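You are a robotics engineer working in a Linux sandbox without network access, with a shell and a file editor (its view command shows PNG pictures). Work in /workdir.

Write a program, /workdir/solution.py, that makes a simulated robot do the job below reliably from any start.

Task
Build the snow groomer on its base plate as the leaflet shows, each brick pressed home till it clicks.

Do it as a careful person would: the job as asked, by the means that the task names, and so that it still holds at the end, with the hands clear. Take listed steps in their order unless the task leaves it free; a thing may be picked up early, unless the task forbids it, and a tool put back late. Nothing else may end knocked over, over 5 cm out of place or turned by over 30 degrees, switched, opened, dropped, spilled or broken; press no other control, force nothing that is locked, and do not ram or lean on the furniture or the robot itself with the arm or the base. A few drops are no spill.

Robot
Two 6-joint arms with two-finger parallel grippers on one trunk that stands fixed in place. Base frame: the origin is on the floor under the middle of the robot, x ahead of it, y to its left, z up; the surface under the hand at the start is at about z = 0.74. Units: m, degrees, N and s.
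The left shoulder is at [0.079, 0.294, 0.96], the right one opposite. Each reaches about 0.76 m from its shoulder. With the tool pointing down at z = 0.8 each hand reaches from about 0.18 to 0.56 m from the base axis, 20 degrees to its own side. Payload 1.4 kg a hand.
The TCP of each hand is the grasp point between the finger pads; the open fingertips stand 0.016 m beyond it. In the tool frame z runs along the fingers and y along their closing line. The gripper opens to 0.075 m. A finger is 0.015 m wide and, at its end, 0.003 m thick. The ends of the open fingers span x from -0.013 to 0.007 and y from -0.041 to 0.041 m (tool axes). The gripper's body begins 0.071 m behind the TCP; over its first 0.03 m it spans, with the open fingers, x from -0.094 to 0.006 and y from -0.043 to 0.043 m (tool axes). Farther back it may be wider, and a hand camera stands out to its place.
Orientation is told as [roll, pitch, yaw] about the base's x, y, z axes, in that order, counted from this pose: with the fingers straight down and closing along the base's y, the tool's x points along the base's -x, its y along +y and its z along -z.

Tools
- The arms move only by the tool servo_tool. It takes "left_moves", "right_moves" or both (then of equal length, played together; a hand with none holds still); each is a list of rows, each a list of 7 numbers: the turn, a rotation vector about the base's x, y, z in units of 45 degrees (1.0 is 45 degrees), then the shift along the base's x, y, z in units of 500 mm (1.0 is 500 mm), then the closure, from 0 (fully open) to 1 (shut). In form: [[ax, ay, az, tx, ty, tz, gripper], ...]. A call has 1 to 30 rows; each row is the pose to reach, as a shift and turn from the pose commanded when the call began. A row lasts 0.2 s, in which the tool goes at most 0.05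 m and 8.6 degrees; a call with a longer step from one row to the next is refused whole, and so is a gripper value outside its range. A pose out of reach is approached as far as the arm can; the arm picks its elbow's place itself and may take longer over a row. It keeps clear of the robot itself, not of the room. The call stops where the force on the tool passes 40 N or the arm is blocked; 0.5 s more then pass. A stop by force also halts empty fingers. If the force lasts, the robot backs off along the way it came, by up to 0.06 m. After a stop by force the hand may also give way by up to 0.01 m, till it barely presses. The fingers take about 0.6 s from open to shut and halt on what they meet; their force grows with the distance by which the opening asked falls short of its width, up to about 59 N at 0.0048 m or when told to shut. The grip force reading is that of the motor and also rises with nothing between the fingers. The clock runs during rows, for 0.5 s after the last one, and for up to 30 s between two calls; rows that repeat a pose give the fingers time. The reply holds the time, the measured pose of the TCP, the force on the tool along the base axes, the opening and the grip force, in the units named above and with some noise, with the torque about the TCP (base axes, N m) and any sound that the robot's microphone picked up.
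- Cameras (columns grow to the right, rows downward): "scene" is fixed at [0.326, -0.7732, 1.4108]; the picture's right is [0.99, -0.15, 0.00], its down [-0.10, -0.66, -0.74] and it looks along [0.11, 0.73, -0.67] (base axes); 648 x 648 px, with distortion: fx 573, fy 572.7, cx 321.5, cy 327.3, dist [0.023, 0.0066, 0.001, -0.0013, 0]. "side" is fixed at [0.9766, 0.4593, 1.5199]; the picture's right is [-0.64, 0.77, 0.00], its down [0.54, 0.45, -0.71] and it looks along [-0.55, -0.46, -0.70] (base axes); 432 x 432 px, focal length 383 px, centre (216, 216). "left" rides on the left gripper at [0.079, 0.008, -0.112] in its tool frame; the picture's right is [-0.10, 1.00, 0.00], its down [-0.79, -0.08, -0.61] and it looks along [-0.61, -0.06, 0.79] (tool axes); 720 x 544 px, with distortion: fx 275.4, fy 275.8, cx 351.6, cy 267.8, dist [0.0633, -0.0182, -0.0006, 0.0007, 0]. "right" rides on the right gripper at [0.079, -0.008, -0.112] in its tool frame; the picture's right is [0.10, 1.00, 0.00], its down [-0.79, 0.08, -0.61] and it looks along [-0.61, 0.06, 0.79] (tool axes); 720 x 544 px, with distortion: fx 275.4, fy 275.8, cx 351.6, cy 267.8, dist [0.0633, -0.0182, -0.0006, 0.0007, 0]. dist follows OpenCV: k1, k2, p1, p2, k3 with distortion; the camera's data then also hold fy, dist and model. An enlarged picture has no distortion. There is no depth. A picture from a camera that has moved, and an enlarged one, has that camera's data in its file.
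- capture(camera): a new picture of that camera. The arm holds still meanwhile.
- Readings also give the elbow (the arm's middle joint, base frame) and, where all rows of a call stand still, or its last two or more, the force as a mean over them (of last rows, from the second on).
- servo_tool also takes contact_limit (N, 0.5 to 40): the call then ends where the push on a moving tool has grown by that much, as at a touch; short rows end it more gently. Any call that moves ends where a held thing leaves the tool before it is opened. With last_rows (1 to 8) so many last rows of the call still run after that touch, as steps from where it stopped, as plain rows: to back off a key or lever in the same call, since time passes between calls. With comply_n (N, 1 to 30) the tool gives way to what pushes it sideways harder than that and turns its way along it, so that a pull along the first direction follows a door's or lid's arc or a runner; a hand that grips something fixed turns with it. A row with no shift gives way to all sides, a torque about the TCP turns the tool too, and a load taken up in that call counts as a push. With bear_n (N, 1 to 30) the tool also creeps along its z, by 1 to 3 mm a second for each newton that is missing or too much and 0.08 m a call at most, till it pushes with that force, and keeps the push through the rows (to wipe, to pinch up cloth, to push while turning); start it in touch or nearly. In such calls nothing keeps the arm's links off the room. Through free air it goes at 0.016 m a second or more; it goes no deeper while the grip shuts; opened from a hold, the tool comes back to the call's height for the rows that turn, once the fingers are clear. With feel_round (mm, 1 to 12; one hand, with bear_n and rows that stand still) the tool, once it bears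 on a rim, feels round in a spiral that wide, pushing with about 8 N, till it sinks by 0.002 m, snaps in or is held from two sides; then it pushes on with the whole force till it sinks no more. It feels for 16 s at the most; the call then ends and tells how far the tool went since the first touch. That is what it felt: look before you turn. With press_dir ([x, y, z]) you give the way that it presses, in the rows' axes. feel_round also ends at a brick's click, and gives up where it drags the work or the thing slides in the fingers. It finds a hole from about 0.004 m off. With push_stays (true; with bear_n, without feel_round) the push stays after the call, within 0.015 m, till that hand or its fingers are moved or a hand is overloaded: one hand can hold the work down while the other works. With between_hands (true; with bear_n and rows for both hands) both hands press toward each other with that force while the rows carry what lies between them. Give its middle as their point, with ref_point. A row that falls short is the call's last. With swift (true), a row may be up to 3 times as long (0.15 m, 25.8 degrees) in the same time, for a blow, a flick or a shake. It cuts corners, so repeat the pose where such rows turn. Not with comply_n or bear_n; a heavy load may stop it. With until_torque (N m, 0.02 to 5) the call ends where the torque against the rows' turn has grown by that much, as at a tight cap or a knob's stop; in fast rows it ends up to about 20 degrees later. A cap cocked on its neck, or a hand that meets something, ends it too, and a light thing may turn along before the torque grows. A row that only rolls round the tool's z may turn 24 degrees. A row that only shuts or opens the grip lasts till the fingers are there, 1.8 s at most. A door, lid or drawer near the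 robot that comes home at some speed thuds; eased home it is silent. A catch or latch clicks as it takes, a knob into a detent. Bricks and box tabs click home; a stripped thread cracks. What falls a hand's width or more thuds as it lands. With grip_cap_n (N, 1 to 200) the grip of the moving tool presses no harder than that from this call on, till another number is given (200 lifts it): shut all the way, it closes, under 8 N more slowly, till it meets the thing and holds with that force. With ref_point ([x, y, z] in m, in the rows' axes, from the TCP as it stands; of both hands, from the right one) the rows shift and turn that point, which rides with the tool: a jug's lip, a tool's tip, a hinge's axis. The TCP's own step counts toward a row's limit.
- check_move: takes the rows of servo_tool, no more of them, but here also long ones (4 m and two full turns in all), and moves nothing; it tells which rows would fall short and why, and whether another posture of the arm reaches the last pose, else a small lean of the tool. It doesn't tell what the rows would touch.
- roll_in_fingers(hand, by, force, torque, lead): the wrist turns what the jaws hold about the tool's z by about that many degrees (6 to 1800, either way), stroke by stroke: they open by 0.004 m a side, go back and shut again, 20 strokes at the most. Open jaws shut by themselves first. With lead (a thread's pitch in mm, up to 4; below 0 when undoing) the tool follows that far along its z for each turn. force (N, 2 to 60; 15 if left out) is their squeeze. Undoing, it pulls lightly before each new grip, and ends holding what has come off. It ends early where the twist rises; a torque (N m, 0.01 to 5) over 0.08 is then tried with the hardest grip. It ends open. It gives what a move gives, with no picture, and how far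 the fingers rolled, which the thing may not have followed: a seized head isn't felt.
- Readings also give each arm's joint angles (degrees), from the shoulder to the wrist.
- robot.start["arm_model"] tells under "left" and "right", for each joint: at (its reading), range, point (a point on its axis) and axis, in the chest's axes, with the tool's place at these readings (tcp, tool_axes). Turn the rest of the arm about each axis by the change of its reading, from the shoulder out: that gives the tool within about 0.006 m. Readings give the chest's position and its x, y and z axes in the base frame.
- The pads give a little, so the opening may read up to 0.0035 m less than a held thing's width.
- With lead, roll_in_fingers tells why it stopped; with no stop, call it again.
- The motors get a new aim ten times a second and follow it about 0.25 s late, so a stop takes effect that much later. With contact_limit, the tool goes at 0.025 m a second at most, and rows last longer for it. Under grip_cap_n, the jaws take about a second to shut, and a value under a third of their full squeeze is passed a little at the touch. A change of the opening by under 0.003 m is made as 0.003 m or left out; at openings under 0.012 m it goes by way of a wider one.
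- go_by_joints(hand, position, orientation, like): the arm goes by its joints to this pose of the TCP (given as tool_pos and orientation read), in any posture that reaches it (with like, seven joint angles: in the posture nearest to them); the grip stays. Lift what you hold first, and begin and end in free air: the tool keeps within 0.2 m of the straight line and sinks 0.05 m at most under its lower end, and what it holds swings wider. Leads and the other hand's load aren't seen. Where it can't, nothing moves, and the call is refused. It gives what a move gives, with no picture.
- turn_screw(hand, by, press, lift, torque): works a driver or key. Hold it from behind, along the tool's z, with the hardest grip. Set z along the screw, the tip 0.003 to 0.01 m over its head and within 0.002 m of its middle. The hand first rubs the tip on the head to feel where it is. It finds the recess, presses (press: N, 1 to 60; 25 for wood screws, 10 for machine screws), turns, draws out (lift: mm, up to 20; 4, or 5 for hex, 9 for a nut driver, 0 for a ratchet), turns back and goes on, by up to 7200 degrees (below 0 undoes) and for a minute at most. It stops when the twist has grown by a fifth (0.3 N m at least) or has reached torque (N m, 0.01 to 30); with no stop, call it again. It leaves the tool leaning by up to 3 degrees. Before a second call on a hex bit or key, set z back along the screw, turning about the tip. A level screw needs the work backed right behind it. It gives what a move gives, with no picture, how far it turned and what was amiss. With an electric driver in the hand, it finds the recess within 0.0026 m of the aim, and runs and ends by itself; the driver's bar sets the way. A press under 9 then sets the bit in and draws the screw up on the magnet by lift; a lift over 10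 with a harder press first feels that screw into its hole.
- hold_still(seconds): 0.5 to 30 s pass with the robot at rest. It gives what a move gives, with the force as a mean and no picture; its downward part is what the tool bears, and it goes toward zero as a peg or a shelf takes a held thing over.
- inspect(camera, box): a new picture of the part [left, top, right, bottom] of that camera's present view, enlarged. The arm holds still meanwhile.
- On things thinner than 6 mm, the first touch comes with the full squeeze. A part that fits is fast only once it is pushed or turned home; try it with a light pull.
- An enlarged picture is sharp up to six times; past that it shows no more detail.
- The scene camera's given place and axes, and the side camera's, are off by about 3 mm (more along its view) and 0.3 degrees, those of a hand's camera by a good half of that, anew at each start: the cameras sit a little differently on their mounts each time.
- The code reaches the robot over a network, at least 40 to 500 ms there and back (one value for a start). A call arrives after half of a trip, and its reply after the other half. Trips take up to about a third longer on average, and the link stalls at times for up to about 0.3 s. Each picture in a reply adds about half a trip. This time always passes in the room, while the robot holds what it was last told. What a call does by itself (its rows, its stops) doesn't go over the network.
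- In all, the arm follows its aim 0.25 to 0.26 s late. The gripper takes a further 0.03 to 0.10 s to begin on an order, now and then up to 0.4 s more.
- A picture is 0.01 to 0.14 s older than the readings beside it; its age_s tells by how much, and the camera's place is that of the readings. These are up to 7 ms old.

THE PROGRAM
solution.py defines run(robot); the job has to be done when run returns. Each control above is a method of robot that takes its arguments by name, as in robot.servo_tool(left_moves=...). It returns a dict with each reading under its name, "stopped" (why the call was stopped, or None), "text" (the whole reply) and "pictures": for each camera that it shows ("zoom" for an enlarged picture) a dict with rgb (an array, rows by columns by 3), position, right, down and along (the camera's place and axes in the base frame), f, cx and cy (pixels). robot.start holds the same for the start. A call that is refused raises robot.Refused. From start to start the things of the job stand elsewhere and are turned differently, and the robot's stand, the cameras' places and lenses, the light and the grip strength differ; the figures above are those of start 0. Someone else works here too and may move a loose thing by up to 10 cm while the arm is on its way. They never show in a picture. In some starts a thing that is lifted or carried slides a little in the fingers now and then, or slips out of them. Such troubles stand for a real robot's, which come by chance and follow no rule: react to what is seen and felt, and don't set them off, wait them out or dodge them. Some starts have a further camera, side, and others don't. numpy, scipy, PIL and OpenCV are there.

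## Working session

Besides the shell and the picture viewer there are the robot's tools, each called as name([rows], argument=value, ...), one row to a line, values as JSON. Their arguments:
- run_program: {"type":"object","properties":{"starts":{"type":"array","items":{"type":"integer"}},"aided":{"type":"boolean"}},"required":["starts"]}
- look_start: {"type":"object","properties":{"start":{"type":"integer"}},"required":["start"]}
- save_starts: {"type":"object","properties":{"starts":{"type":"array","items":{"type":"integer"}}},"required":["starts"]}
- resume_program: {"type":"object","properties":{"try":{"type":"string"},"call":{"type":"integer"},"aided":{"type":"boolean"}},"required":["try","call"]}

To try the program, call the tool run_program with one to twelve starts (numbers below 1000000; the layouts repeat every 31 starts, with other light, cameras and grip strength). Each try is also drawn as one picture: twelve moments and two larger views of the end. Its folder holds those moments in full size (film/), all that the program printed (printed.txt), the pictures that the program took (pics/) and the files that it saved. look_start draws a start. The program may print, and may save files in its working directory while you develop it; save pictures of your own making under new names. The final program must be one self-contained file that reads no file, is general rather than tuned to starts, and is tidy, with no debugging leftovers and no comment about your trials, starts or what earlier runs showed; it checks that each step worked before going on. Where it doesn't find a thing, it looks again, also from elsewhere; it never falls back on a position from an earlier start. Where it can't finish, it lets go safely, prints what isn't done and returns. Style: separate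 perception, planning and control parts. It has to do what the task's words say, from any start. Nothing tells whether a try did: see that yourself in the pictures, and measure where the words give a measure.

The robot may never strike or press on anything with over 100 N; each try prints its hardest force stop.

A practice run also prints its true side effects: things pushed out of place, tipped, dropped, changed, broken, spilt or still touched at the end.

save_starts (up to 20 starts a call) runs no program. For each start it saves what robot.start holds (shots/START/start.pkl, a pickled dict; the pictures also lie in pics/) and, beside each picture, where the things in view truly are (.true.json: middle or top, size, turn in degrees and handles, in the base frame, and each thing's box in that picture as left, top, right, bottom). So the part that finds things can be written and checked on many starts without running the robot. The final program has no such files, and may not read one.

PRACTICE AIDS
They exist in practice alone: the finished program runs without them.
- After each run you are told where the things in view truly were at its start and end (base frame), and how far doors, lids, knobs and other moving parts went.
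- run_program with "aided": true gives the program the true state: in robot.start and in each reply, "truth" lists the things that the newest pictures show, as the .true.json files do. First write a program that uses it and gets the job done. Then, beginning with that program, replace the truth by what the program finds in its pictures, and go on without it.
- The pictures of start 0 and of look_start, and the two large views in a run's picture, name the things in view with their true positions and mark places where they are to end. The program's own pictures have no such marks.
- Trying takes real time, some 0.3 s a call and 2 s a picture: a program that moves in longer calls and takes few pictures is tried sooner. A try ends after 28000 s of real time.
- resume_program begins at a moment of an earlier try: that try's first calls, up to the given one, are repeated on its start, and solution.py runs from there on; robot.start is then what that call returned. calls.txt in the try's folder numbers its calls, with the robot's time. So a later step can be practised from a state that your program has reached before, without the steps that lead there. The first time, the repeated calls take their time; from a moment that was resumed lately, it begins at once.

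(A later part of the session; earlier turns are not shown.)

```bash
cd /workdir; cat src/g_grasps.py
```

```text
# ======================================================================================
# Planning: how to hold a brick
# ======================================================================================

TILTS = (-30, -20, -10, 0, 10, 20, 30, 35, 40, 45, 50, 55)
PAD = box_points((-0.0075, 0, TIP - 0.03), (0.007, 0, TIP), 0.001)
STUD_PAIR = PITCH + 2 * STUD_RADIUS


@dataclass(eq=False)
class Grasp:
    pose: np.ndarray            # the tool in the brick's frame once the fingers are shut
    approach: np.ndarray        # the same before they shut; a brick that is taken askew turns in them
    width: float
    opening: float
    cost: float
    pressing: float             # the further cost of pressing the brick home with it
    touch: bool                 # the fingertips are set down on a face before they shut

    @property
    def bearing(self):
        return tuple(np.round(self.approach[:3, :3], 2).flat)

    @property
    def release(self):
        return min(self.opening, self.width + 0.006)


def finger_pose(tilt, low, top):
    """The tool with its lowest corner at `low` and the part of its pads below `top` centred on the origin."""
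    rotation = tool_rotation(0, np.radians(tilt))
    pad = PAD @ rotation.T
    z = low - pad[:, 2].min()
    return frame((-pad[pad[:, 2] + z <= top, 0].mean(), 0, z), rotation)


def make_grasp(heading, place, tilt, low, top, width, spare, cost, pressing, touch, skew=0):
    centre, fingers = upright(0, 0, 0, heading) @ frame((*place, 0)), finger_pose(tilt, low, top)
    opening = min(OPEN, width / np.cos(skew) + 0.02 * abs(np.tan(skew)) + spare)
    pressing += 0.5 * (tilt / 10) ** 2 + 3 * (abs(tilt) > 20) if abs(tilt) <= 30 else np.inf
    return Grasp(centre @ fingers, centre @ upright(0, 0, 0, skew) @ fingers, width, opening,
                 cost + (tilt / 40) ** 2, pressing, touch)


def far_grasps(shape, heading, length, width, top):
    """Grasps for a brick at the end of the arm's reach: by its near end, or askew."""
    cost, least = 0.5 * (width > 0.05) + (top < shape.height), 0.003 if top > LIP else 0.0015
    tall = top > LIP and (shape.form != "slope" or np.cos(heading) > 0.5)
    for tilt, low in [(45, least), (50, least), (53, least)] + ([(56, 0.009)] if tall else []):
        tips = apply(finger_pose(tilt, low, top), PAD)
        ahead = tips[tips[:, 2] <= top, 0].max()
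        end = 0.006 if shape.form == "round" else 0.012 - length / 2
        yield make_grasp(heading, (end - ahead, 0), tilt, low, top, width, 0.02, cost + 1.2, np.inf, False)
        for skew in np.radians([-30, -15, 15, 30]) if width < 0.05 and shape.form != "round" else ():
            along = min(0, end + width / 2 * abs(np.tan(skew)) + 0.003 - ahead)
            yield make_grasp(heading, (along, 0), tilt, low, top, width, 0.014, cost + 2 + 4 * abs(skew), np.inf, False, skew)


def side_grasps(shape):
    for heading in np.arange(0, 2 * np.pi - 0.01, np.pi / (6 if shape.form == "round" else 2)):
        lengthwise = abs(np.cos(heading)) > 0.5
        length, width = 2 * (shape.half if lengthwise else shape.half[::-1])
        top = LIP if shape.form == "slope" and not lengthwise else shape.height
        if width > OPEN - 0.008:
            continue
        ends = [0] + [side * (length / 2 - 0.012) for side in (-1, 1) if length > 0.05]
        for tilt, low, along, spare in itertools.product(TILTS, (0.004, 0.0085) if top > LIP else (0.0015,), ends, (0.02, 0.01)):
            cost = 0.4 * (spare < 0.015) + 0.5 * (width > 0.05) + 0.2 * (low > 0.005) + 20 * abs(along) + (top < shape.height)
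            pressing = np.inf if along or top < shape.height else 0
            yield make_grasp(heading, (along, 0), tilt, low, top, width, spare, cost, pressing, False)
        yield from far_grasps(shape, heading, length, width, top)


def stud_grasps(shape):
    """Grasps across two rows of studs: upright fingers span two studs of each row, tilted ones take one."""
    for heading in np.arange(4) * np.pi / 2:
        studs = np.round(apply(upright(0, 0, 0, -heading), shape.studs)[:, :2], 4)
        columns, rows = np.unique(studs[:, 0]), np.unique(studs[:, 1])
        for tilt in TILTS:
            stops = columns if abs(tilt) > 10 else (columns[1:] + columns[:-1]) / 2
            for place in itertools.product(stops, (rows[1:] + rows[:-1]) / 2):
                off = np.linalg.norm(place)
                if shape is BASE_PLATE or off < 0.02:
                    yield make_grasp(heading, place, tilt, shape.height, shape.height + STUD_HEIGHT, STUD_PAIR, 0.004,
                                     1.5 + 10 * off + 2 * (len(rows) > 2), 0 if off < 0.001 else np.inf, True)


def pinches(shape):
    """Grasps by the nearest stud alone, which reach farthest of all."""
    for heading, tilt in itertools.product(np.radians(np.arange(0, 360, 15)), (53, 56.5, 59.5)):
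        stud = min(apply(upright(0, 0, 0, -heading), shape.studs)[:, :2], key=lambda stud: stud[0])
        yield make_grasp(heading, stud, tilt, shape.height, shape.height + STUD_HEIGHT, 2 * STUD_RADIUS, 0.0045, 8, np.inf, True)


@functools.lru_cache(None)
def grasps_of(shape):
    found = [] if shape is BASE_PLATE else [*side_grasps(shape), *pinches(shape)]
    found += stud_grasps(shape) if shape in (BASE_PLATE, RED_2X6, RED_PLATE) else ()
    return [grasp for grasp in found if apply(grasp.pose, HAND)[:, 2].min() > 0.008]


@functools.lru_cache(None)
def pokes_at(seat):
    """Ways to press on a built brick, in the plate's frame, with a fingertip on each of two studs.

    Fingers that are as far apart as the studs can't wedge between them, nor upright ones in a lone stud's bore."""
    studs, top = seat.shape.studs[:, :2], seat.shape.height + STUD_HEIGHT
    pairs = [(a, b) for a, b in itertools.permutations(studs, 2) if np.linalg.norm(a - b) < 1.1 * PITCH]
    pokes, opening = [], (PITCH - FINGER[0, 3]) * bool(pairs)
    for a, b in pairs or [(way, -way) for way in outward(np.arange(4) * np.pi / 2)[:, :2]]:
        spot = seat.pose @ upright(*(a + b) / 2, 0, np.arctan2(*(b - a)[::-1]) + np.pi / 2)
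        for tilt in (-10, 0, 10, 20, 30) if pairs else (-10, 0, 10):
            pose = spot @ finger_pose(tilt, top, top + 0.002)
            pokes.append(Grasp(pose, pose, opening, opening, (tilt / 20) ** 2, 0, True))
    return pokes


def reach_margin(arm, poses):
    """How far these poses, and those a little over them, are from the ends of the arm's reach."""
    return np.minimum(arm.margin(poses), arm.margin(raised(poses, 0.04)))


def reach_cost(arm, poses):
    margin = reach_margin(arm, poses)
    return np.where(margin > 3.5, (np.maximum(18 - margin, 0) / 8) ** 2, np.inf)


def spare_room(blocks, pose, grasp, opening):
    """For each thing, how much more room it leaves the hand than that needs; the need grows away from the tips."""
    points = hand_points(grasp.width, opening)
    need = 0.001 + 0.05 * (TIP - points[:, 2:])
    room = blocks.room(apply(raised(pose, 0.0015 * grasp.touch), points)) - need
    return room.min(0).reshape(-1, 2).min(1)


def crowding(spare):
    return float(((0.01 - spare.clip(0, 0.01)) / 0.01).max(initial=0) ** 2) * 2


@functools.lru_cache(None)
def built_before(seat):
    return Blocks(alone(BASE_PLATE) + [(s.shape, s.pose) for s in LEAFLET[:LEAFLET.index(seat)]])


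@functools.lru_cache(None)
def seat_grasps(seat):
    """The grasps that can press a brick home at this seat, as (grasp, the brick's place on the plate, cost)."""
    found = []
    for grasp in grasps_of(seat.shape):
        for place in seat.pose @ seat.shape.turns if np.isfinite(grasp.pressing) else ():
            spare = spare_room(built_before(seat), place @ grasp.pose, grasp, grasp.release).min()
            if spare > 0:
                found.append((grasp, place, grasp.pressing + 0.7 * (1 - min(spare / 0.002, 1))))
    return found


def one_per_bearing(options, bearing, cost):
    """The cheapest of the options for each bearing, cheapest first."""
    best = {}
    for option in sorted(options, key=cost):
        best.setdefault(bearing(option), option)
    return list(best.values())


# ======================================================================================
# Planning: what to do next
# ======================================================================================

RELAY = 3.0     # the cost of setting a brick down and taking it up again


@dataclass(eq=False)
class Hold:
    """A way to take a thing; the bricks in `blockers` have to be moved first."""
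    cost: float
    arm: ArmModel
    grasp: Grasp
    blockers: list = field(default_factory=list)


@dataclass
class Step:
    """Take the brick to the goal: a pose on the table or, with a seat, on the plate. With no brick, drag the plate."""
    cost: float
    hold: Hold
    brick: Brick
    goal: np.ndarray
    seat: Seat = None


def cheapest(steps):
    return min(filter(None, steps), key=lambda step: step.cost, default=None)


def plate_path(start, goal, count):
    """Poses from the start to one goal or to each of a stack of them."""
    goal = np.asarray(goal)[..., None, :, :]
    share = np.linspace(0, 1, count)
    yaw = yaw_of(start) + share * wrap(np.arctan2(goal[..., 1, 0], goal[..., 0, 0]) - yaw_of(start))
    return level_poses(start[:3, 3] + share[:, None] * (goal - start)[..., :3, 3], yaw)


def level_poses(positions, yaws):
    positions, yaws = np.broadcast_arrays(positions, np.asarray(yaws)[..., None])
    poses = np.zeros(positions.shape[:-1] + (4, 4))
    poses[..., 0, 0] = poses[..., 1, 1] = np.cos(yaws[..., 0])
    poses[..., 1, 0], poses[..., 0, 1] = np.sin(yaws[..., 0]), -np.sin(yaws[..., 0])
    poses[..., :3, 3], poses[..., 2, 2], poses[..., 3, 3] = positions, 1, 1
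    return poses


def carried(poses, points):
    """The points as they lie for each pose of a stack."""
    return points @ np.swapaxes(poses[..., :3, :3], -1, -2) + poses[..., None, :3, 3]


class Planner:
    """Chooses the next step: bring the plate within reach, clear a brick away, bring one nearer or build it in."""

    YAWS = np.radians(np.arange(0, 360, 15))

    def __init__(self, arms, world):
        self.arms, self.world = arms, world
        self.site = None        # where the plate is to be dragged
        self.arrived = False    # it has been there
        self.shunned = {}       # further costs of bearings that failed, by (arm, shape, bearing)
        self.bad_spots = NO_POINTS    # where a brick couldn't be set down

    def shun(self, step):
        key = (step.hold.arm, step.brick and step.brick.shape, step.hold.grasp.bearing)
        self.shunned[key] = self.shunned.get(key, 0) + 1.0

    def next_step(self):
        """The next step, or None if there is no way on."""
        step = None
        if self.site is not None and (self.at_site() or not self.arrived):
            step = self.step_for_site()
        if step is None:
            self.site, self.arrived = self.choose_site(), False
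            step = None if self.site is None else self.step_for_site()
        return step

    def at_site(self):
        return (gap(self.site, self.world.plate) < (0.015, 0.15)).all()

    def step_for_site(self):
        world = self.world
        for brick in world.loose:
            if brick.astray:
                return self.unblocked(self.clear(brick))
        if not self.at_site():
            return self.toward_site()
        self.site, self.arrived = world.plate, True
        seat = world.to_build()[0]
        steps = [self.fetch(brick, seat) for brick in world.loose if brick.shape is seat.shape]
        return self.unblocked(cheapest(steps))

    def spots(self, step):
        axes = [np.arange(low, high, step) for low, high in WORK_AREA.T]
        return np.stack(np.meshgrid(*axes, [self.world.table], indexing="ij"), -1).reshape(-1, 3)

    def distance(self, points):
        """From the nearest arm's base."""
        return np.min([np.linalg.norm(points[..., :2] - arm.base, axis=-1) for arm in self.arms], axis=0)

    # ---- the plate

    def building_cost(self, plates):
        total = np.zeros(len(plates))
        for seat in self.world.to_build():
            alive, best = np.flatnonzero(np.isfinite(total)), np.full(len(plates), np.inf)
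            options = [option for option in seat_grasps(seat) if np.allclose(option[1], seat.pose)]
            for grasp, place, cost in one_per_bearing(options, lambda o: o[0].bearing, lambda o: o[0].cost + o[2]):
                for arm in self.arms:
                    near = alive[(np.linalg.norm(plates[alive, :2, 3] - arm.base, axis=1) < 0.62)
                                 & (best[alive] > grasp.cost + cost)]
                    best[near] = np.minimum(best[near], grasp.cost + cost + reach_cost(arm, plates[near] @ place @ grasp.pose))
            total += best
        return total

    def in_the_way(self, sites):
        """For each site, which loose bricks the plate would come too near on its way there."""
        paths, found = plate_path(self.world.plate, sites, 7), []
        for brick in self.world.loose:
            points = apply(brick.pose, brick.shape.corners[::1 + 3 * (brick.shape.form == "round")])
            local = (np.r_[points, [points.mean(0)]] - paths[..., None, :3, 3]) @ paths[..., :3, :3]
            apart = np.linalg.norm((abs(local[..., :2]) - BASE_PLATE.half).clip(0), axis=-1).min(-1)
            found.append(apart.min(-1) < np.minimum(0.02, apart[..., 0] - 0.003))
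        return np.array(found, bool).reshape(-1, len(sites)).T

    def choose_site(self):
        """The pose of the plate that weighs easy building best against the work of getting it there."""
        plate, spots = self.world.plate, self.spots(0.02)
        spots = spots[(np.linalg.norm(spots - plate[:3, 3], axis=1) < 0.35) & (self.distance(spots) < 0.56)
                      & (self.world.mat.depth(spots) > BASE_PLATE.half[1])]
        sites = level_poses(spots[:, None], self.YAWS).reshape(-1, 4, 4)
        sites = sites[abs(wrap(np.arctan2(sites[:, 1, 0], sites[:, 0, 0]) - yaw_of(plate))) < np.radians(95)]
        depth = self.world.mat.depth(carried(plate_path(plate, sites, 7), footing(BASE_PLATE)[::8])).min(-1)
        sites = np.r_[[plate], sites[(depth[:, -1] > 0.012) & (depth.min(1) >= np.minimum(0.01, depth[:, 0] - 0.004))]]
        swing = np.linalg.norm((sites - plate)[:, :3, 0], axis=1)
        cost = 10 * np.linalg.norm((sites - plate)[:, :3, 3], axis=1) + swing + 0.6 * RELAY * self.in_the_way(sites).sum(1)
        cost[1:] += RELAY
        ends = [np.eye(4)] + [upright(0, 0, 0, np.pi)] * (not self.world.built)
        costs = np.array([cost + self.building_cost(sites @ end) for end in ends])
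        end, index = np.unravel_index(costs.argmin(), costs.shape)
        self.world.plate = plate @ ends[end]
        return sites[index] @ ends[end] if np.isfinite(costs.min()) else None

    def swept(self):
        """Points that the plate will pass over."""
        points = box_points((*-BASE_PLATE.half, 0), (*BASE_PLATE.half, 0), 0.025)
        return carried(plate_path(self.world.plate, self.site, 7), points).reshape(-1, 3)

    def toward_site(self):
        world = self.world
        bricks = list(itertools.compress(world.loose, self.in_the_way(self.site[None])[0]))
        if bricks:
            return self.unblocked(cheapest(map(self.clear, bricks)))
        path, grasps, options = plate_path(world.plate, self.site, 9), grasps_of(BASE_PLATE), []
        for arm in self.arms:
            costs = np.maximum.accumulate(reach_cost(arm, path @ np.array([g.pose for g in grasps])[:, None]), axis=1)
            for grasp, cost in zip(grasps, costs):
                last = np.isfinite(cost).sum() - 1
                if last > 1:
                    options.append((cost[last] + grasp.cost + 3 * (len(path) - 1 - last)
                                    + self.shunned.get((arm, None, grasp.bearing), 0), arm, grasp, last))
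        built, loose = Blocks(world.model()[1:]), Blocks(world.bricks())
        for cost, arm, grasp, last in sorted(options, key=lambda option: option[0]):
            if spare_room(built, grasp.pose, grasp, grasp.opening).min(initial=1) > 0.003 and all(
                    spare_room(loose, pose @ grasp.pose, grasp, grasp.opening).min(initial=1) > 0.003 for pose in path[:last + 1]):
                return Step(cost, Hold(cost, arm, grasp), None, path[last])

    # ---- the bricks

    def obstacles(self, brick):
        """Blocks for all other things, and a function that turns the room among them into a cost and blockers."""
        blocks, others = Blocks(self.world.things(brick)), [b for b in self.world.loose if b is not brick]
        fixed = len(self.world.model())

        def judge(pose, grasp, opening, among=slice(None)):
            spare = spare_room(blocks, pose, grasp, opening)
            blockers = list(itertools.compress(others, spare[fixed:] < 0.001))
            if spare[:fixed][among].min(initial=1) < 0:
                return np.inf, []
            return crowding(np.r_[spare[:fixed][among], spare[fixed:]]) + 1.5 * RELAY * len(blockers), blockers

        return blocks, judge

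    def holds(self, brick):
        grasps, judge, found = grasps_of(brick.shape), self.obstacles(brick)[1], []
        poses = brick.pose @ np.array([grasp.approach for grasp in grasps])
        for arm in self.arms:
            for grasp, pose, cost in zip(grasps, poses, reach_cost(arm, poses)):
                if np.isfinite(cost):
                    more, blockers = judge(pose, grasp, grasp.opening)
                    cost += more + grasp.cost + self.shunned.get((arm, brick.shape, grasp.bearing), 0)
                    found += [Hold(cost, arm, grasp, blockers)] * bool(np.isfinite(cost))
        return found

    def seatings(self, seat):
        """The ways to press a brick home with the plate at its site: (cost, place) by (arm, grasp)."""
        options, found = seat_grasps(seat), {}
        poses = self.site @ np.array([place @ grasp.pose for grasp, place, _ in options])
        for arm in self.arms:
            for (grasp, place, cost), more in zip(options, reach_cost(arm, poses)):
                if cost + more < found.get((arm, grasp), [np.inf])[0]:
                    found[arm, grasp] = cost + more, place
        return found

    def fetch(self, brick, seat):
        """The brick's next step on its way to the seat."""
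        holds, seatings, steps = self.holds(brick), self.seatings(seat), []
        judge = self.obstacles(brick)[1]
        for hold in holds:
            if (hold.arm, hold.grasp) in seatings:
                cost, place = seatings[hold.arm, hold.grasp]
                more, blockers = judge(self.site @ place @ hold.grasp.pose, hold.grasp, hold.grasp.release, slice(0))
                both = Hold(hold.cost, hold.arm, hold.grasp, hold.blockers + blockers)
                steps.append(Step(hold.cost + cost + more, both, brick, place, seat))
        if min([step.cost for step in steps], default=np.inf) > RELAY:
            steps.append(self.relay(brick, holds, seatings, NO_POINTS))
        return cheapest(steps)

    def clear(self, brick, keep_out=NO_POINTS, holds=None):
        """A step that takes the brick off the plate's way and the given points, to where it is handy later."""
        seat = next(seat for seat in self.world.to_build() if seat.shape is brick.shape)
        return self.relay(brick, holds or self.holds(brick), self.seatings(seat), keep_out, haste=0.3)

    def unblocked(self, step, keep_out=NO_POINTS, depth=3):
        """The step itself, or one that moves a brick that is in its way."""
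        if not step or not step.hold.blockers:
            return step
        grasp, poses = step.hold.grasp, [step.brick.pose] + ([self.site @ step.goal] if step.seat else [])
        points = np.vstack([apply(pose @ grasp.approach, hand_points(grasp.width, grasp.opening)) for pose in poses])
        keep_out = np.r_[keep_out, points[points[:, 2] < self.world.table + 0.045]]
        steps = [self.clear(brick, keep_out) for brick in step.hold.blockers] if depth else []
        return self.unblocked(cheapest(steps), keep_out, depth - 1)

    def free_spots(self, brick, blocks, keep_out):
        """Spots on the mat with room for the brick, and what their crowding costs."""
        spots = self.spots(0.02)
        spots = spots[(self.world.mat.depth(spots) > brick.shape.radius + 0.012) & (self.distance(spots) < 0.6)]
        taken = np.r_[keep_out, self.bad_spots, self.swept()]
        apart = np.minimum(blocks.beside(spots).min(1),
                           np.linalg.norm(spots[:, None, :2] - taken[:, :2], axis=2).min(1) - 0.015) - brick.shape.radius
        free = apart > 0.012
        return spots[free], 2 * (1 - np.minimum(apart[free] / 0.045, 1)) ** 2

    def relay(self, brick, holds, seatings, keep_out, haste=1.0):
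        """The best step that sets the brick down elsewhere; `haste` weighs how handy it then lies for its seat."""
        blocks, judge = self.obstacles(brick)
        spots, crowded = self.free_spots(brick, blocks, keep_out)
        poses = level_poses(spots[:, None], self.YAWS).reshape(-1, 4, 4)
        finals = one_per_bearing(seatings, lambda key: (key[0], key[1].bearing), lambda key: seatings[key][0] + key[1].cost)
        if not len(poses) or not finals:
            return None
        onward = 2.5 * RELAY + 40 * np.maximum(np.linalg.norm(poses[:, :2, 3] - finals[0][0].base, axis=1) - 0.42, 0)
        after = np.full(len(poses), -1)
        for index, (arm, grasp) in enumerate(finals[:40]):
            least = seatings[arm, grasp][0] + grasp.cost
            near = np.flatnonzero((np.linalg.norm(poses[:, :2, 3] - arm.base, axis=1) < 0.62) & (onward > least))
            cost = least + reach_cost(arm, poses[near] @ grasp.pose)
            after[near[cost < onward[near]]] = index
            onward[near] = np.minimum(onward[near], cost)
        base = RELAY + haste * onward + np.repeat(crowded, len(self.YAWS)) + 2 * np.linalg.norm((poses - brick.pose)[:, :2, 3], axis=1)
        best = None
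        for hold in one_per_bearing(holds, lambda h: (h.arm, h.grasp.bearing), lambda h: h.cost)[:30]:
            near = np.flatnonzero((np.linalg.norm(poses[:, :2, 3] - hold.arm.base, axis=1) < 0.62)
                                  & (base + hold.cost < (best.cost if best else np.inf)))
            costs = base[near] + hold.cost + reach_cost(hold.arm, poses[near] @ hold.grasp.pose)
            for cost, index in sorted(zip(costs, near))[:40]:
                if cost >= (best.cost if best else np.inf):
                    break
                more, blockers = judge(poses[index] @ hold.grasp.pose, hold.grasp, hold.grasp.opening)
                if after[index] >= 0:
                    grasp = finals[after[index]][1]
                    more += haste * judge(poses[index] @ grasp.pose, grasp, grasp.opening)[0]
                if not blockers and cost + more < (best.cost if best else np.inf):
                    best = Step(cost + more, hold, brick, poses[index])
        return best

    def set_aside(self, brick, hold):
        """A step that sets down the brick that is in a hand."""
        if self.site is None:
            self.site = self.choose_site()
        return None if self.site is None else self.clear(brick, holds=[hold])

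    def tamps(self, seat):
        """The best ways to press on a built brick near its middle and toward each of its sides."""
        blocks, plate = Blocks(self.world.things(seat)), self.world.plate
        free = [poke for poke in pokes_at(seat) if spare_room(blocks, plate @ poke.pose, poke, poke.opening).min() > 0]
        holds = [Hold(poke.cost + reach_cost(arm, plate @ poke.pose), arm, poke) for poke in free for arm in self.arms]
        holds, found = [hold for hold in holds if np.isfinite(hold.cost)], []
        for spot in apply(seat.pose, np.c_[[[0, 0], [1, 0], [-1, 0], [0, 1], [0, -1]] * seat.shape.half, [0] * 5]):
            best = min(holds, default=None,
                       key=lambda hold: hold.cost + 300 * np.linalg.norm(apply(hold.grasp.pose, [0, 0, TIP])[:2] - spot[:2]))
            found += [best] * (best is not None and best not in found)
        return found
```

```bash
cd /workdir; cat src/a_geometry.py src/b_bricks.py
```

```text
"""Builds the snow groomer of the leaflet on its base plate."""
import functools
import itertools
from dataclasses import dataclass, field, replace

import cv2
import numpy as np
from scipy.optimize import least_squares, linear_sum_assignment
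from scipy.spatial import ConvexHull
from scipy.spatial.transform import Rotation

# ======================================================================================
# Geometry
# ======================================================================================

UP = np.array([0.0, 0.0, 1.0])
NO_POINTS = np.zeros((0, 3))
TOOL_DOWN = np.diag([-1.0, 1.0, -1.0])


def unit(v):
    return v / np.maximum(np.linalg.norm(v, axis=-1, keepdims=True), 1e-12)


def outward(azimuth):
    return np.stack([np.cos(azimuth), np.sin(azimuth), 0 * azimuth], -1)


def wrap(angle, period=2 * np.pi):
    return (angle + period / 2) % period - period / 2


def frame(position=(0, 0, 0), rotation=None):
    pose = np.eye(4)
    pose[:3, 3] = position
    if rotation is not None:
        pose[:3, :3] = rotation
    return pose


def turn(vector):
    return cv2.Rodrigues(np.asarray(vector, float))[0]


def rotvec(rotation):
    return Rotation.from_matrix(rotation[:3, :3]).as_rotvec()


def twist(v):
    """The pose with shift v[:3] and rotation vector v[3:6]."""
    return frame(v[:3], turn(v[3:6]))


def twists(rows):
    poses = np.tile(np.eye(4), (len(rows), 1, 1))
    poses[:, :3, :3], poses[:, :3, 3] = Rotation.from_rotvec(rows[:, 3:]).as_matrix(), rows[:, :3]
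    return poses


def untwist(pose):
    return np.r_[pose[:3, 3], rotvec(pose)]


def upright(x, y, z, yaw):
    return frame((x, y, z), turn(UP * yaw))


def yaw_of(pose):
    return np.arctan2(pose[1, 0] - pose[0, 1], pose[0, 0] + pose[1, 1])


def tilt_of(pose):
    return np.arccos(np.clip(pose[2, 2], -1, 1))


def inv(pose):
    return frame(-pose[:3, :3].T @ pose[:3, 3], pose[:3, :3].T)


def apply(pose, points):
    return np.asarray(points) @ pose[:3, :3].T + pose[:3, 3]


def shifted(pose, shift):
    """One pose or a stack of them, moved along the base's axes."""
    moved = np.array(pose, float)
    moved[..., :3, 3] += shift
    return moved


def raised(pose, height):
    return shifted(pose, UP * height)


def displacement(a, b):
    """The shift and the turn, in the base's axes, that take the first pose to the second."""
    return np.r_[(b - a)[:3, 3], rotvec(b[:3, :3] @ a[:3, :3].T)]


def displaced(pose, by):
    return frame(pose[:3, 3] + by[:3], turn(by[3:]) @ pose[:3, :3])


def between(a, b, share):
    return displaced(a, share * displacement(a, b))


def slid(rest, pose):
    """The pose as far as sliding and turning on the level of `rest` account for it."""
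    moved = inv(rest) @ pose
    return rest @ upright(*moved[:2, 3], 0, yaw_of(moved))


def tool_rotation(heading, tilt):
    """The fingers close across the heading and point along it by the tilt; the camera is behind them."""
    return turn(UP * heading) @ turn([0, -tilt, 0]) @ TOOL_DOWN


def gap(a, b):
    """Distance and angle between two poses."""
    return np.linalg.norm(displacement(a, b).reshape(2, 3), axis=1)


class Kinematics:
    """One arm's joints, from the arm model in the start readings. Angles are in radians."""

    def __init__(self, model, chest):
        used = [i for i, axis in enumerate(model["axis"]) if np.any(axis)]
        self.used = used
        self.at = np.radians(model["at"])[used]
        self.low, self.high = np.radians(model["range"])[used].T
        self.points = np.array(model["point"])[used] + chest
        self.axes = unit(np.array(model["axis"], float)[used])
        left, _, right = np.linalg.svd(np.array(model["tool_axes"]).T)
        self.tool = frame(np.array(model["tcp"]) + chest, left @ right)
        base, shoulder, elbow, wrist, roll = self.points[:5]
        self.base = base[:2]
        self.shoulder = np.array([np.linalg.norm(shoulder[:2] - base[:2]), shoulder[2]])
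        self.upper, self.fore = np.linalg.norm(elbow - shoulder), np.linalg.norm(wrist - elbow)
        centre = roll + self.axes[4] * ((wrist - roll) @ self.axes[4])
        self.drop = np.linalg.norm(centre - wrist)
        self.centre = apply(inv(self.tool), centre)
        self.signs = np.array([self.axes[0, 2], 1, 1, 1,
                               np.sign(self.axes[4, :2] @ (shoulder - base)[:2]),
                               np.sign(self.axes[5] @ self.tool[:3, 2])])
        self.zero = np.zeros(6)
        self.zero = self.at - self.inverse(self.tool)

    def forward(self, q):
        pose = np.eye(4)
        for point, axis, angle in zip(self.points, self.axes, q - self.at):
            rotation = turn(axis * angle)
            pose = pose @ frame(point - rotation @ point, rotation)
        return pose @ self.tool

    def torques(self, q, wrench):
        """The joint torques with which the tool exerts this force and this torque about the TCP."""
        pose = self.forward(q)
        return np.array([displacement(pose, self.forward(q + step)) for step in 1e-5 * np.eye(6)]) @ wrench / 1e-5

    def inverse(self, pose):
        """Joint angles (elbow up) for one pose or a stack of them; NaN where out of reach."""
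        x, z = pose[..., :3, 0], pose[..., :3, 2]
        centre = pose[..., :3, :3] @ self.centre + pose[..., :3, 3]
        out = centre[..., :2] - self.base
        azimuth = np.arctan2(out[..., 1], out[..., 0])
        radial = outward(azimuth)
        normal = np.cross(UP, radial)
        pitch = np.arctan2((z * radial).sum(-1), z[..., 2]) % (2 * np.pi)
        roll = np.arcsin(np.clip((z * normal).sum(-1), -1, 1))
        back = unit(np.cross(normal, z))
        spin = np.arctan2((np.cross(back, x) * z).sum(-1), (back * x).sum(-1))
        r = np.linalg.norm(out, axis=-1) - self.drop * np.sin(pitch) - self.shoulder[0]
        h = centre[..., 2] - self.drop * np.cos(pitch) - self.shoulder[1]
        cosine = (r * r + h * h - self.upper ** 2 - self.fore ** 2) / (2 * self.upper * self.fore)
        bend = np.arccos(np.where(abs(cosine) <= 1, cosine, np.nan))
        lean = np.arctan2(r, h) - np.arctan2(self.fore * np.sin(bend), self.upper + self.fore * np.cos(bend))
        return np.stack([azimuth, lean, bend, pitch - lean - bend, roll, spin], -1) * self.signs + self.zero


# ======================================================================================
# The bricks, the leaflet and the hand
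# ======================================================================================

PITCH, BRICK, THIN = 0.016, 0.0192, 0.0064
STUD_HEIGHT, STUD_RADIUS, STUD_BORE = 0.0042, 0.00463, 0.00292
PLAY = 0.00025      # a side stands this far inside its grid line, and its lower edge as far up
LIP = 0.0069        # height of the low side of a slope


def hull_planes(points):
    return ConvexHull(points).equations


def line_samples(a, b, step):
    count = max(2, int(np.linalg.norm(b - a) / step))
    share = (np.arange(count)[:, None] + 0.5) / count
    return a + share * (b - a), np.tile(unit(b - a), (count, 1))


def ring_samples(centres, radius, count):
    a = 2 * np.pi * (np.arange(count) + 0.5) / count
    ring, along = np.c_[np.cos(a), np.sin(a), 0 * a], np.c_[-np.sin(a), np.cos(a), 0 * a]
    return (np.asarray(centres)[:, None] + radius * ring).reshape(-1, 3), np.tile(along, (len(centres), 1))


class Shape:
    """A kind of brick. Its origin is the middle of its underside; a slope falls toward +x."""

    def __init__(self, name, colour, nx, ny, height=BRICK, form="box"):
        self.name, self.colour, self.height, self.form = name, colour, height, form
        self.half = np.array([nx, ny]) * PITCH / 2 - PLAY
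        self.radius = self.half[0] if form == "round" else np.linalg.norm(self.half)
        self.period = 2 * np.pi if form == "slope" else np.pi / 2 if nx == ny else np.pi
        if form == "round" and nx == 1:
            self.period = np.pi / 6
        self.turns = np.array([upright(0, 0, 0, a) for a in np.arange(0, 2 * np.pi - 0.01, self.period)])
        self.studs = np.array([[(i - (nx - 1) / 2) * PITCH, (j - (ny - 1) / 2) * PITCH, height]
                               for i in range(1 if form == "slope" else nx) for j in range(ny)])
        hx, hy = self.half
        if form == "round":
            self.corners = ring_samples([[0, 0, PLAY], [0, 0, height]], hx, 24)[0]
            body = [ring_samples([[0, 0, z]], hx, 16 * nx + 12) for z in (PLAY, height)]
        else:
            section = [(-hx, PLAY), (hx, PLAY), (hx, height), (-hx, height)]
            if form == "slope":
                section[2:3] = [(hx, LIP), (0, height)]
            ends = np.array([[[x, y, z] for x, z in section] for y in (-hy, hy)])
            self.corners = ends.reshape(-1, 3)
            edges = list(zip(*ends)) + [(end[i - 1], end[i]) for end in ends for i in range(len(end))]
            body = [line_samples(a, b, 0.002) for a, b in edges]
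        self.planes = hull_planes(self.corners)
        tops = self.studs + UP * STUD_HEIGHT
        rings = [ring_samples(tops, STUD_RADIUS, 12), ring_samples(tops, STUD_BORE, 12),
                 ring_samples(self.studs, STUD_RADIUS, 12)]
        self.points = np.vstack([p for p, _ in body + rings])
        self.tangents = np.vstack([t for _, t in body + rings])
        self.on_body = np.arange(len(self.points)) < sum(len(p) for p, _ in body)
        self.outline = np.vstack([self.corners, ring_samples(tops, STUD_RADIUS, 8)[0]])

    def __repr__(self):
        return self.name


BASE_PLATE = Shape("base plate", "blue", 12, 8, THIN)
GREY_2X4 = Shape("grey 2x4 brick", "grey", 2, 4)
BLACK_2X4 = Shape("black 2x4 brick", "black", 2, 4)
WHITE_2X4 = Shape("white 2x4 brick", "white", 2, 4)
RED_2X6 = Shape("red 2x6 brick", "red", 2, 6)
RED_PLATE = Shape("red 2x4 plate", "red", 2, 4, THIN)
YELLOW_1X2 = Shape("yellow 1x2 brick", "yellow", 1, 2)
YELLOW_SLOPE = Shape("yellow 2x4 slope", "yellow", 2, 4, form="slope")
RED_SLOPE = Shape("red 2x4 slope", "red", 2, 4, form="slope")
BLACK_SLOPE = Shape("black 2x2 slope", "black", 2, 2, form="slope")
GREY_ROUND = Shape("grey round brick", "grey", 1, 1, form="round")
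ORANGE_ROUND = Shape("orange round brick", "orange", 2, 2, form="round")


@dataclass(eq=False)
class Seat:
    """Where the leaflet puts a brick: its middle in studs from the plate's corner stud."""
    step: int
    shape: Shape
    u: float
    v: float
    level: float
    turned: float = 0

    @property
    def pose(self):
        return upright((self.u - 5.5) * PITCH, (self.v - 3.5) * PITCH, THIN + self.level * BRICK,
                       np.radians(self.turned))


LEAFLET = [
    Seat(2, GREY_2X4, 0.5, 3.5, 0), Seat(2, YELLOW_SLOPE, 10.5, 3.5, 0),
    Seat(3, BLACK_SLOPE, 7.5, 1.5, 0), Seat(3, BLACK_SLOPE, 7.5, 5.5, 0),
    Seat(4, BLACK_2X4, 4.5, 1.5, 0, 90), Seat(4, BLACK_2X4, 4.5, 5.5, 0, 90),
    Seat(5, YELLOW_1X2, 7, 1.5, 1), Seat(5, YELLOW_1X2, 7, 5.5, 1), Seat(5, RED_2X6, 5.5, 3.5, 1),
    Seat(6, RED_2X6, 3.5, 3.5, 1),
    Seat(7, WHITE_2X4, 5.5, 3.5, 2),
    Seat(8, RED_PLATE, 5.5, 3.5, 3), Seat(8, RED_SLOPE, 3.5, 3.5, 2, 180),
    Seat(9, GREY_ROUND, 4, 2, 3), Seat(9, ORANGE_ROUND, 5.5, 3.5, 3 + THIN / BRICK),
]

TABLE = 0.74        # about; the true height is measured
OPEN = 0.075
TIP = 0.016         # the fingertips' place along the tool's z
FINGER_POINT = np.array([0.0071, 0.0, 0.0138])       # between the fingers' corners that stand out in their camera
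# Sections of a finger, from its tip up: z, least x, greatest x, thickness (tool frame).
FINGER = np.array([[TIP, -0.0055, 0.007, 0.0025], [-0.012, -0.030, 0.007, 0.0067],
                   [-0.033, -0.052, 0.008, 0.016], [-0.060, -0.097, 0.009, 0.028]])


def box_points(low, high, step=1.0):
    axes = [np.linspace(a, b, int((b - a) / step) + 2) for a, b in zip(low, high)]
    return np.array(list(itertools.product(*axes)))


# The gripper's body, the wrist motor, the camera's arm and the camera (tool frame).
HAND = np.vstack([box_points((-0.097, -0.055, -0.1), (0.009, 0.055, -0.06), 0.041),
                  box_points((-0.135, -0.03, -0.2), (-0.07, 0.03, -0.14)),
                  box_points((0.0, -0.008, -0.131), (0.075, 0.008, -0.13), 0.02),
                  apply(frame((0.086, 0, -0.122), turn([0, -0.66, 0])),
                        box_points((-0.011, -0.019, -0.011), (0.011, 0.019, 0.011), 0.02))])


def hand_blocks(opening, grown):
    """Corner points of the convex pieces of the hand that its own camera sees."""
    fingers = [np.array([[x, side * (opening / 2 + y), z + grown] for z, x0, x1, thick in FINGER[i:i + 2]
                         for x in (x0 - grown, x1 + grown) for y in (-grown / 2, thick + grown)])
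               for side in (-1, 1) for i in range(len(FINGER) - 1)]
    return fingers + [box_points((-0.097, -0.06, -0.12), (0.009 + grown, 0.06, -0.06 + grown))]


@functools.lru_cache(None)
def hand_points(narrowest, widest):
    """Points on the hand while the fingers move between two openings."""
    points = []
    for z in TIP - np.array([0, 3, 6, 10, 14, 19, 25, 32, 40, 50, 62]) / 1000:
        x0, x1, thick = (np.interp(-z, -FINGER[:, 0], FINGER[:, i]) for i in (1, 2, 3))
        points += [[x, side * y, z] for x in np.linspace(x0, x1, 3 + int((x1 - x0) / 0.02))
                   for y in (narrowest / 2, widest / 2 + thick) for side in (-1, 1)]
    return np.vstack([points, HAND])
```

```bash
cd /workdir; cat src/c_vision.py
```

```text
# ======================================================================================
# Perception: fitting known shapes to pictures
# ======================================================================================

def camera_pose(picture):
    left, _, right = np.linalg.svd(np.c_[picture["right"], picture["down"], picture["along"]])
    return frame(picture["position"], left @ right)


class View:
    """An undistorted picture. `pose` is the camera's place in the frame that things are given in."""

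    def __init__(self, picture):
        self.rgb = np.asarray(picture["rgb"], np.uint8)
        self.f = np.array([picture["f"], picture.get("fy", picture["f"])], float)
        self.c = np.array([picture["cx"], picture["cy"]], float)
        self.size = np.array(self.rgb.shape[1::-1])
        self.valid = np.ones(self.rgb.shape[:2], np.uint8)
        if np.any(picture.get("dist", 0)):
            matrix = np.array([[self.f[0], 0, self.c[0]], [0, self.f[1], self.c[1]], [0, 0, 1]])
            maps = cv2.initUndistortRectifyMap(matrix, np.array(picture["dist"], float), None, matrix,
                                               tuple(self.size), cv2.CV_32FC1)
            self.rgb = cv2.remap(self.rgb, *maps, cv2.INTER_CUBIC, borderMode=cv2.BORDER_REPLICATE)
            self.valid = cv2.remap(self.valid, *maps, cv2.INTER_NEAREST)
        self.pose = self.told = camera_pose(picture)
        self.smooth = cv2.GaussianBlur(self.rgb.astype(np.float32) + 12, (0, 0), 0.8)
        self.log = cv2.GaussianBlur(np.log(self.rgb.astype(np.float32) + 12), (0, 0), 0.8)
        self.blockers = []      # convex things that ride with the camera, as planes in its frame
        self.hand_mask = np.zeros(self.valid.shape, bool)
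        self.leeway = np.array([0.03, 0.03, 0.01, 0.02, 0.02, 0.2])     # how far off things may seem in it
        self._fields = {}

    @property
    def eye(self):
        return self.pose[:3, 3]

    def pixels(self, local):
        return local[..., :2] / np.maximum(local[..., 2:], 1e-3) * self.f + self.c

    def project(self, points):
        return self.pixels(apply(inv(self.pose), points))

    def onto_level(self, pixels, z):
        rays = np.concatenate([(pixels - self.c) / self.f, np.ones_like(pixels[..., :1])], -1) @ self.pose[:3, :3].T
        return self.eye + rays * (z - self.eye[2]) / np.minimum(rays[..., 2:], -1e-6)

    def inside(self, pixels, border=3):
        return ((pixels >= border) & (pixels < self.size - 1 - border)).all(-1)

    def at(self, image, pixels):
        column, row = np.moveaxis(np.clip(pixels + 0.5, 0, self.size - 1).astype(int), -1, 0)
        return image[row, column]

    def scale(self, point):
        """Pixels to a metre at that point."""
        return self.f[0] / max(apply(inv(self.pose), point)[2], 0.03)

    def edge_field(self, blur):
        """Edge directions as doubled-angle vectors of length up to 1, whatever the contrast."""
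        blur = 2 ** (round(2 * np.log2(max(blur, 0.5))) / 2)
        if not self._fields:
            gx, gy = cv2.Sobel(self.log, -1, 1, 0) / 8, cv2.Sobel(self.log, -1, 0, 1) / 8
            power = (gx * gx + gy * gy).sum(2)
            weight = 1 / (power + 0.015 ** 2 + 3 * np.median(power))
            self._fields[0] = np.dstack([(gx * gx - gy * gy).sum(2) * weight, 2 * (gx * gy).sum(2) * weight])
        if blur not in self._fields:
            doubled = cv2.GaussianBlur(self._fields[0], (0, 0), blur) * max(1, blur / 1.5) ** 0.7
            doubled[[0, -1]] = doubled[:, [0, -1]] = 0
            self._fields[blur] = doubled
        return self._fields[blur]


def behind_planes(planes, points, eye):
    """Which points a convex body hides from the eye."""
    height = points @ planes[:, :3].T + planes[:, 3] + 0.00005
    rate = (eye - points) @ planes[:, :3].T
    rate[abs(rate) < 1e-9] = 1e-9
    reach = -height / rate
    enter = np.where(rate < 0, reach, 0).max(1).clip(0)
    return enter < np.where(rate > 0, reach, 1).min(1).clip(None, 1)


def behind_studs(studs, points, eye):
    """Which points the studs on one top face hide from the eye."""
    hidden = np.zeros(len(points), bool)
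    ray = eye - points
    rise = np.where(abs(ray[:, 2]) < 1e-9, 1e-9, ray[:, 2])
    ends = np.sort((studs[0, 2] + np.array([0, STUD_HEIGHT - 0.0001]) - points[:, 2:]) / rise[:, None]).clip(0, 1)
    low = np.flatnonzero(ends[:, 1] > ends[:, 0])
    flat, offset = ray[low, None, :2], studs[None, :, :2] - points[low, None, :2]
    share = ((offset * flat).sum(2) / ((flat * flat).sum(2) + 1e-12)).clip(ends[low, :1], ends[low, 1:])
    hidden[low] = (((offset - share[..., None] * flat) ** 2).sum(2) < (STUD_RADIUS - 0.0002) ** 2).any(1)
    return hidden


def hidden_by(view, points, others):
    """Which points lie behind the other things, given as (shape, pose), or behind the hand."""
    hidden = np.zeros(len(points), bool)
    for shape, pose in others:
        local, eye = apply(inv(pose), points), apply(inv(pose), view.eye)
        hidden |= behind_planes(shape.planes, local, eye) | behind_studs(shape.studs, local, eye)
    local = apply(inv(view.pose), points)
    for planes in view.blockers:
        hidden |= behind_planes(planes, local, np.zeros(3))
    return hidden


class Edges:
    """The edge points of a rigid group of shapes that show in a view when it stands near `pose`."""

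    def __init__(self, view, parts, pose, others=(), border=3):
        points, tangents, on_body, owner = [], [], [], []
        for index, (shape, place) in enumerate(parts):
            p, t, b = shape.points, shape.tangents, shape.on_body
            if shape.form == "round":
                eye = apply(inv(pose @ place), view.eye)
                side = unit(np.cross(UP, eye)) * shape.radius * 1.01
                for foot in (side, -side):
                    more, along = line_samples(foot, foot + UP * shape.height, 0.0015)
                    p, t, b = np.r_[p, more], np.r_[t, along], np.r_[b, np.ones(len(more), bool)]
            points.append(apply(place, p))
            tangents.append(t @ place[:3, :3].T)
            on_body.append(b)
            owner.append(np.full(len(p), index))
        points, tangents, on_body, owner = map(np.concatenate, (points, tangents, on_body, owner))
        world = apply(pose, points)
        seen = view.inside(view.project(world), border)
        seen[seen] = ~hidden_by(view, world[seen], [(s, pose @ p) for s, p in parts] + list(others))
        self.view = view
        self.points, self.tangents, self.on_body, self.owner = points[seen], tangents[seen], on_body[seen], owner[seen]

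    def __len__(self):
        return len(self.points)

    def _project(self, poses, pick=slice(None)):
        """Pixels and unit normals of the points, and the points in the camera's frame."""
        to_camera = inv(self.view.pose) @ poses
        rotation = np.swapaxes(to_camera[..., :3, :3], -1, -2)
        local = self.points[pick] @ rotation + to_camera[..., None, :3, 3]
        along = self.tangents[pick] @ rotation
        along = unit(along[..., :2] * local[..., 2:] - local[..., :2] * along[..., 2:])
        return self.view.pixels(local), along[..., ::-1] * [-1, 1], local

    def agreement(self, poses, blur=1.0, pick=slice(None)):
        """For each point, how well the picture's edge direction agrees with it (-1 to 1)."""
        pixels, normal, _ = self._project(poses, pick)
        doubled = self.view.at(self.view.edge_field(blur), pixels)
        nx, ny = normal[..., 0], normal[..., 1]
        return doubled[..., 0] * (nx * nx - ny * ny) + doubled[..., 1] * 2 * nx * ny

    def score(self, poses, blur=1.0, most=None):
        """Mean agreement for one pose or a stack; outlines and studs count alike."""
        poses = np.asarray(poses)
        if poses.ndim == 3 and len(poses) > 1000:
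            return np.concatenate([self.score(poses[i:i + 1000], blur, most) for i in range(0, len(poses), 1000)])
        total = np.zeros(poses.shape[:-2])
        for group in (np.flatnonzero(self.on_body), np.flatnonzero(~self.on_body)):
            if most and len(group) > most // 2:
                group = np.random.default_rng(0).choice(group, most // 2, replace=False)
            if len(group):
                total = total + self.agreement(poses, blur, group).sum(-1) / max(len(group), 12) / 2
        return total

    def slopes(self, pose):
        """How far each edge moves across itself in the picture by a twist of the pose."""
        _, normal, local = self._project(pose)
        flat = normal * self.view.f / local[:, 2:]
        by_shift = np.c_[flat, -(flat * local[:, :2]).sum(1) / local[:, 2]] @ (inv(self.view.pose) @ pose)[:3, :3]
        return np.c_[by_shift, np.cross(self.points, by_shift)]

    def equations(self, pose, reach):
        """The slopes, the offsets to the strongest edges within `reach` pixels, and their weights."""
        pixels, normal, _ = self._project(pose)
        steps = np.arange(-reach - 1, reach + 1.01, 0.5)
        probe = (pixels[:, None] + normal[:, None] * steps[:, None]).astype(np.float32)
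        profile = cv2.remap(self.view.smooth, probe[..., 0], probe[..., 1], cv2.INTER_CUBIC,
                            borderMode=cv2.BORDER_REPLICATE)
        slope = np.linalg.norm((profile[:, 2:] - profile[:, :-2]) / profile.mean(1, keepdims=True), axis=2)
        middle = slope[:, 1:-1]
        peaks = (middle >= slope[:, :-2]) & (middle > slope[:, 2:])
        merit = peaks * np.sqrt(middle) * np.exp(-0.5 * (steps[2:-2] / reach) ** 2)
        best, rows = merit.argmax(1), np.arange(len(self))
        a, b, c = slope[rows, best], slope[rows, best + 1], slope[rows, best + 2]
        offset = steps[2:-2][best] + (0.25 * (a - c) / np.minimum(a - 2 * b + c, -1e-9)).clip(-0.25, 0.25)
        weight = peaks[rows, best] * b * b / (b * b + 0.04 ** 2)
        return self.slopes(pose), offset, weight

    def climb(self, pose, leeway, size):
        """Moves the pose uphill on the blurred score, which reaches about `size` pixels, past the nearest edges."""
        slopes, random = self.slopes(pose), np.random.default_rng(0)
        spread = np.linalg.cholesky(np.linalg.inv(slopes.T @ slopes / len(self) / size ** 2 + np.diag(1 / np.square(leeway))))
        moved = np.zeros(6)
        for share in (1, 1, 1, 0.7, 0.7, 0.5, 0.5, 0.35):
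            steps = random.normal(size=(50, 6)) @ spread.T * share * 0.45
            tries = moved + np.r_[steps, -steps]
            merit = self.score(pose @ twists(tries), 0.7 * size * share, most=400) - 0.004 * ((tries / leeway) ** 2).sum(1)
            moved = tries[np.argsort(-merit)[:10]].mean(0)
        return pose @ twist(moved)


def refine(views, parts, pose, leeway, others=(), reaches=(4, 3, 2, 1.5, 1.5), prior=None):
    """Moves the pose till the edges fit; `leeway` holds six standard deviations in its own axes."""
    prior, stiffness = pose if prior is None else prior, np.diag(1 / np.square(leeway))
    edges = [e for e in (Edges(view, parts, pose, others) for view in views) if len(e) > 5]
    for reach in reaches if edges else ():
        slopes, offset, weight = map(np.concatenate, zip(*(e.equations(pose, reach) for e in edges)))
        pull, step = stiffness @ untwist(inv(pose) @ prior), np.zeros(6)
        for width in (reach, reach / 2, reach / 3):
            weighted = slopes.T * (weight / (1 + ((offset - slopes @ step) / width) ** 2) ** 2)
            step = np.linalg.solve(weighted @ slopes + stiffness, weighted @ offset + pull)
        pose = pose @ twist(step)
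    return pose


def match(view, parts, pose, others=()):
    edges = Edges(view, parts, pose, others)
    return float(edges.score(pose)) if len(edges) else 0.0


def pose_grid(pose, spans, steps):
    """All poses within the spans (three shifts, three turns, own axes) round a pose."""
    axes = [np.arange(-int(span / step + 0.5), int(span / step + 0.5) + 1) * step if span else [0.0]
            for span, step in zip(spans, steps)]
    return pose @ twists(np.stack(np.meshgrid(*axes, indexing="ij"), -1).reshape(-1, 6))


def search(view, parts, pose, spans, leeway, others=(), step=0.0015, tries=4):
    """The best-fitting pose within the spans round a guess, and its score."""
    edges = Edges(view, parts, pose, others)
    if len(edges) < 10:
        return pose, 0.0
    extent = max(np.sqrt(edges.points.var(0).sum()) * 1.2, 0.008)
    grid = pose_grid(pose, spans, [step] * 3 + [step / extent] * 3)
    blur = 0.55 * step * view.scale(pose[:3, 3])
    scores = edges.score(grid, blur, most=300)
    found = []
    for _ in range(tries):
        best = grid[scores.argmax()]
        start = edges.climb(best, leeway, max(2.0, 2 * blur))
        fitted = refine([view], parts, start, leeway, others, (max(2.5, blur), 2.5, 2, 1.5, 1.5), best)
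        found.append((fitted, match(view, parts, fitted, others)))
        apart = np.linalg.norm(grid[:, :3, 3] - best[:3, 3], axis=1) + extent * np.linalg.norm(
            grid[:, :3, :3] - best[:3, :3], axis=(1, 2)) / np.sqrt(2)
        scores[apart < 2.5 * step] = -np.inf
        if not np.isfinite(scores.max()):
            break
    return max(found, key=lambda f: f[1])


def alone(shape):
    return [(shape, np.eye(4))]


FREE = np.array([0.01, 0.01, 0.01, 0.1, 0.1, 0.1])
ON_TABLE = np.array([0.01, 0.01, 0.002, 0.005, 0.005, 0.2])
```

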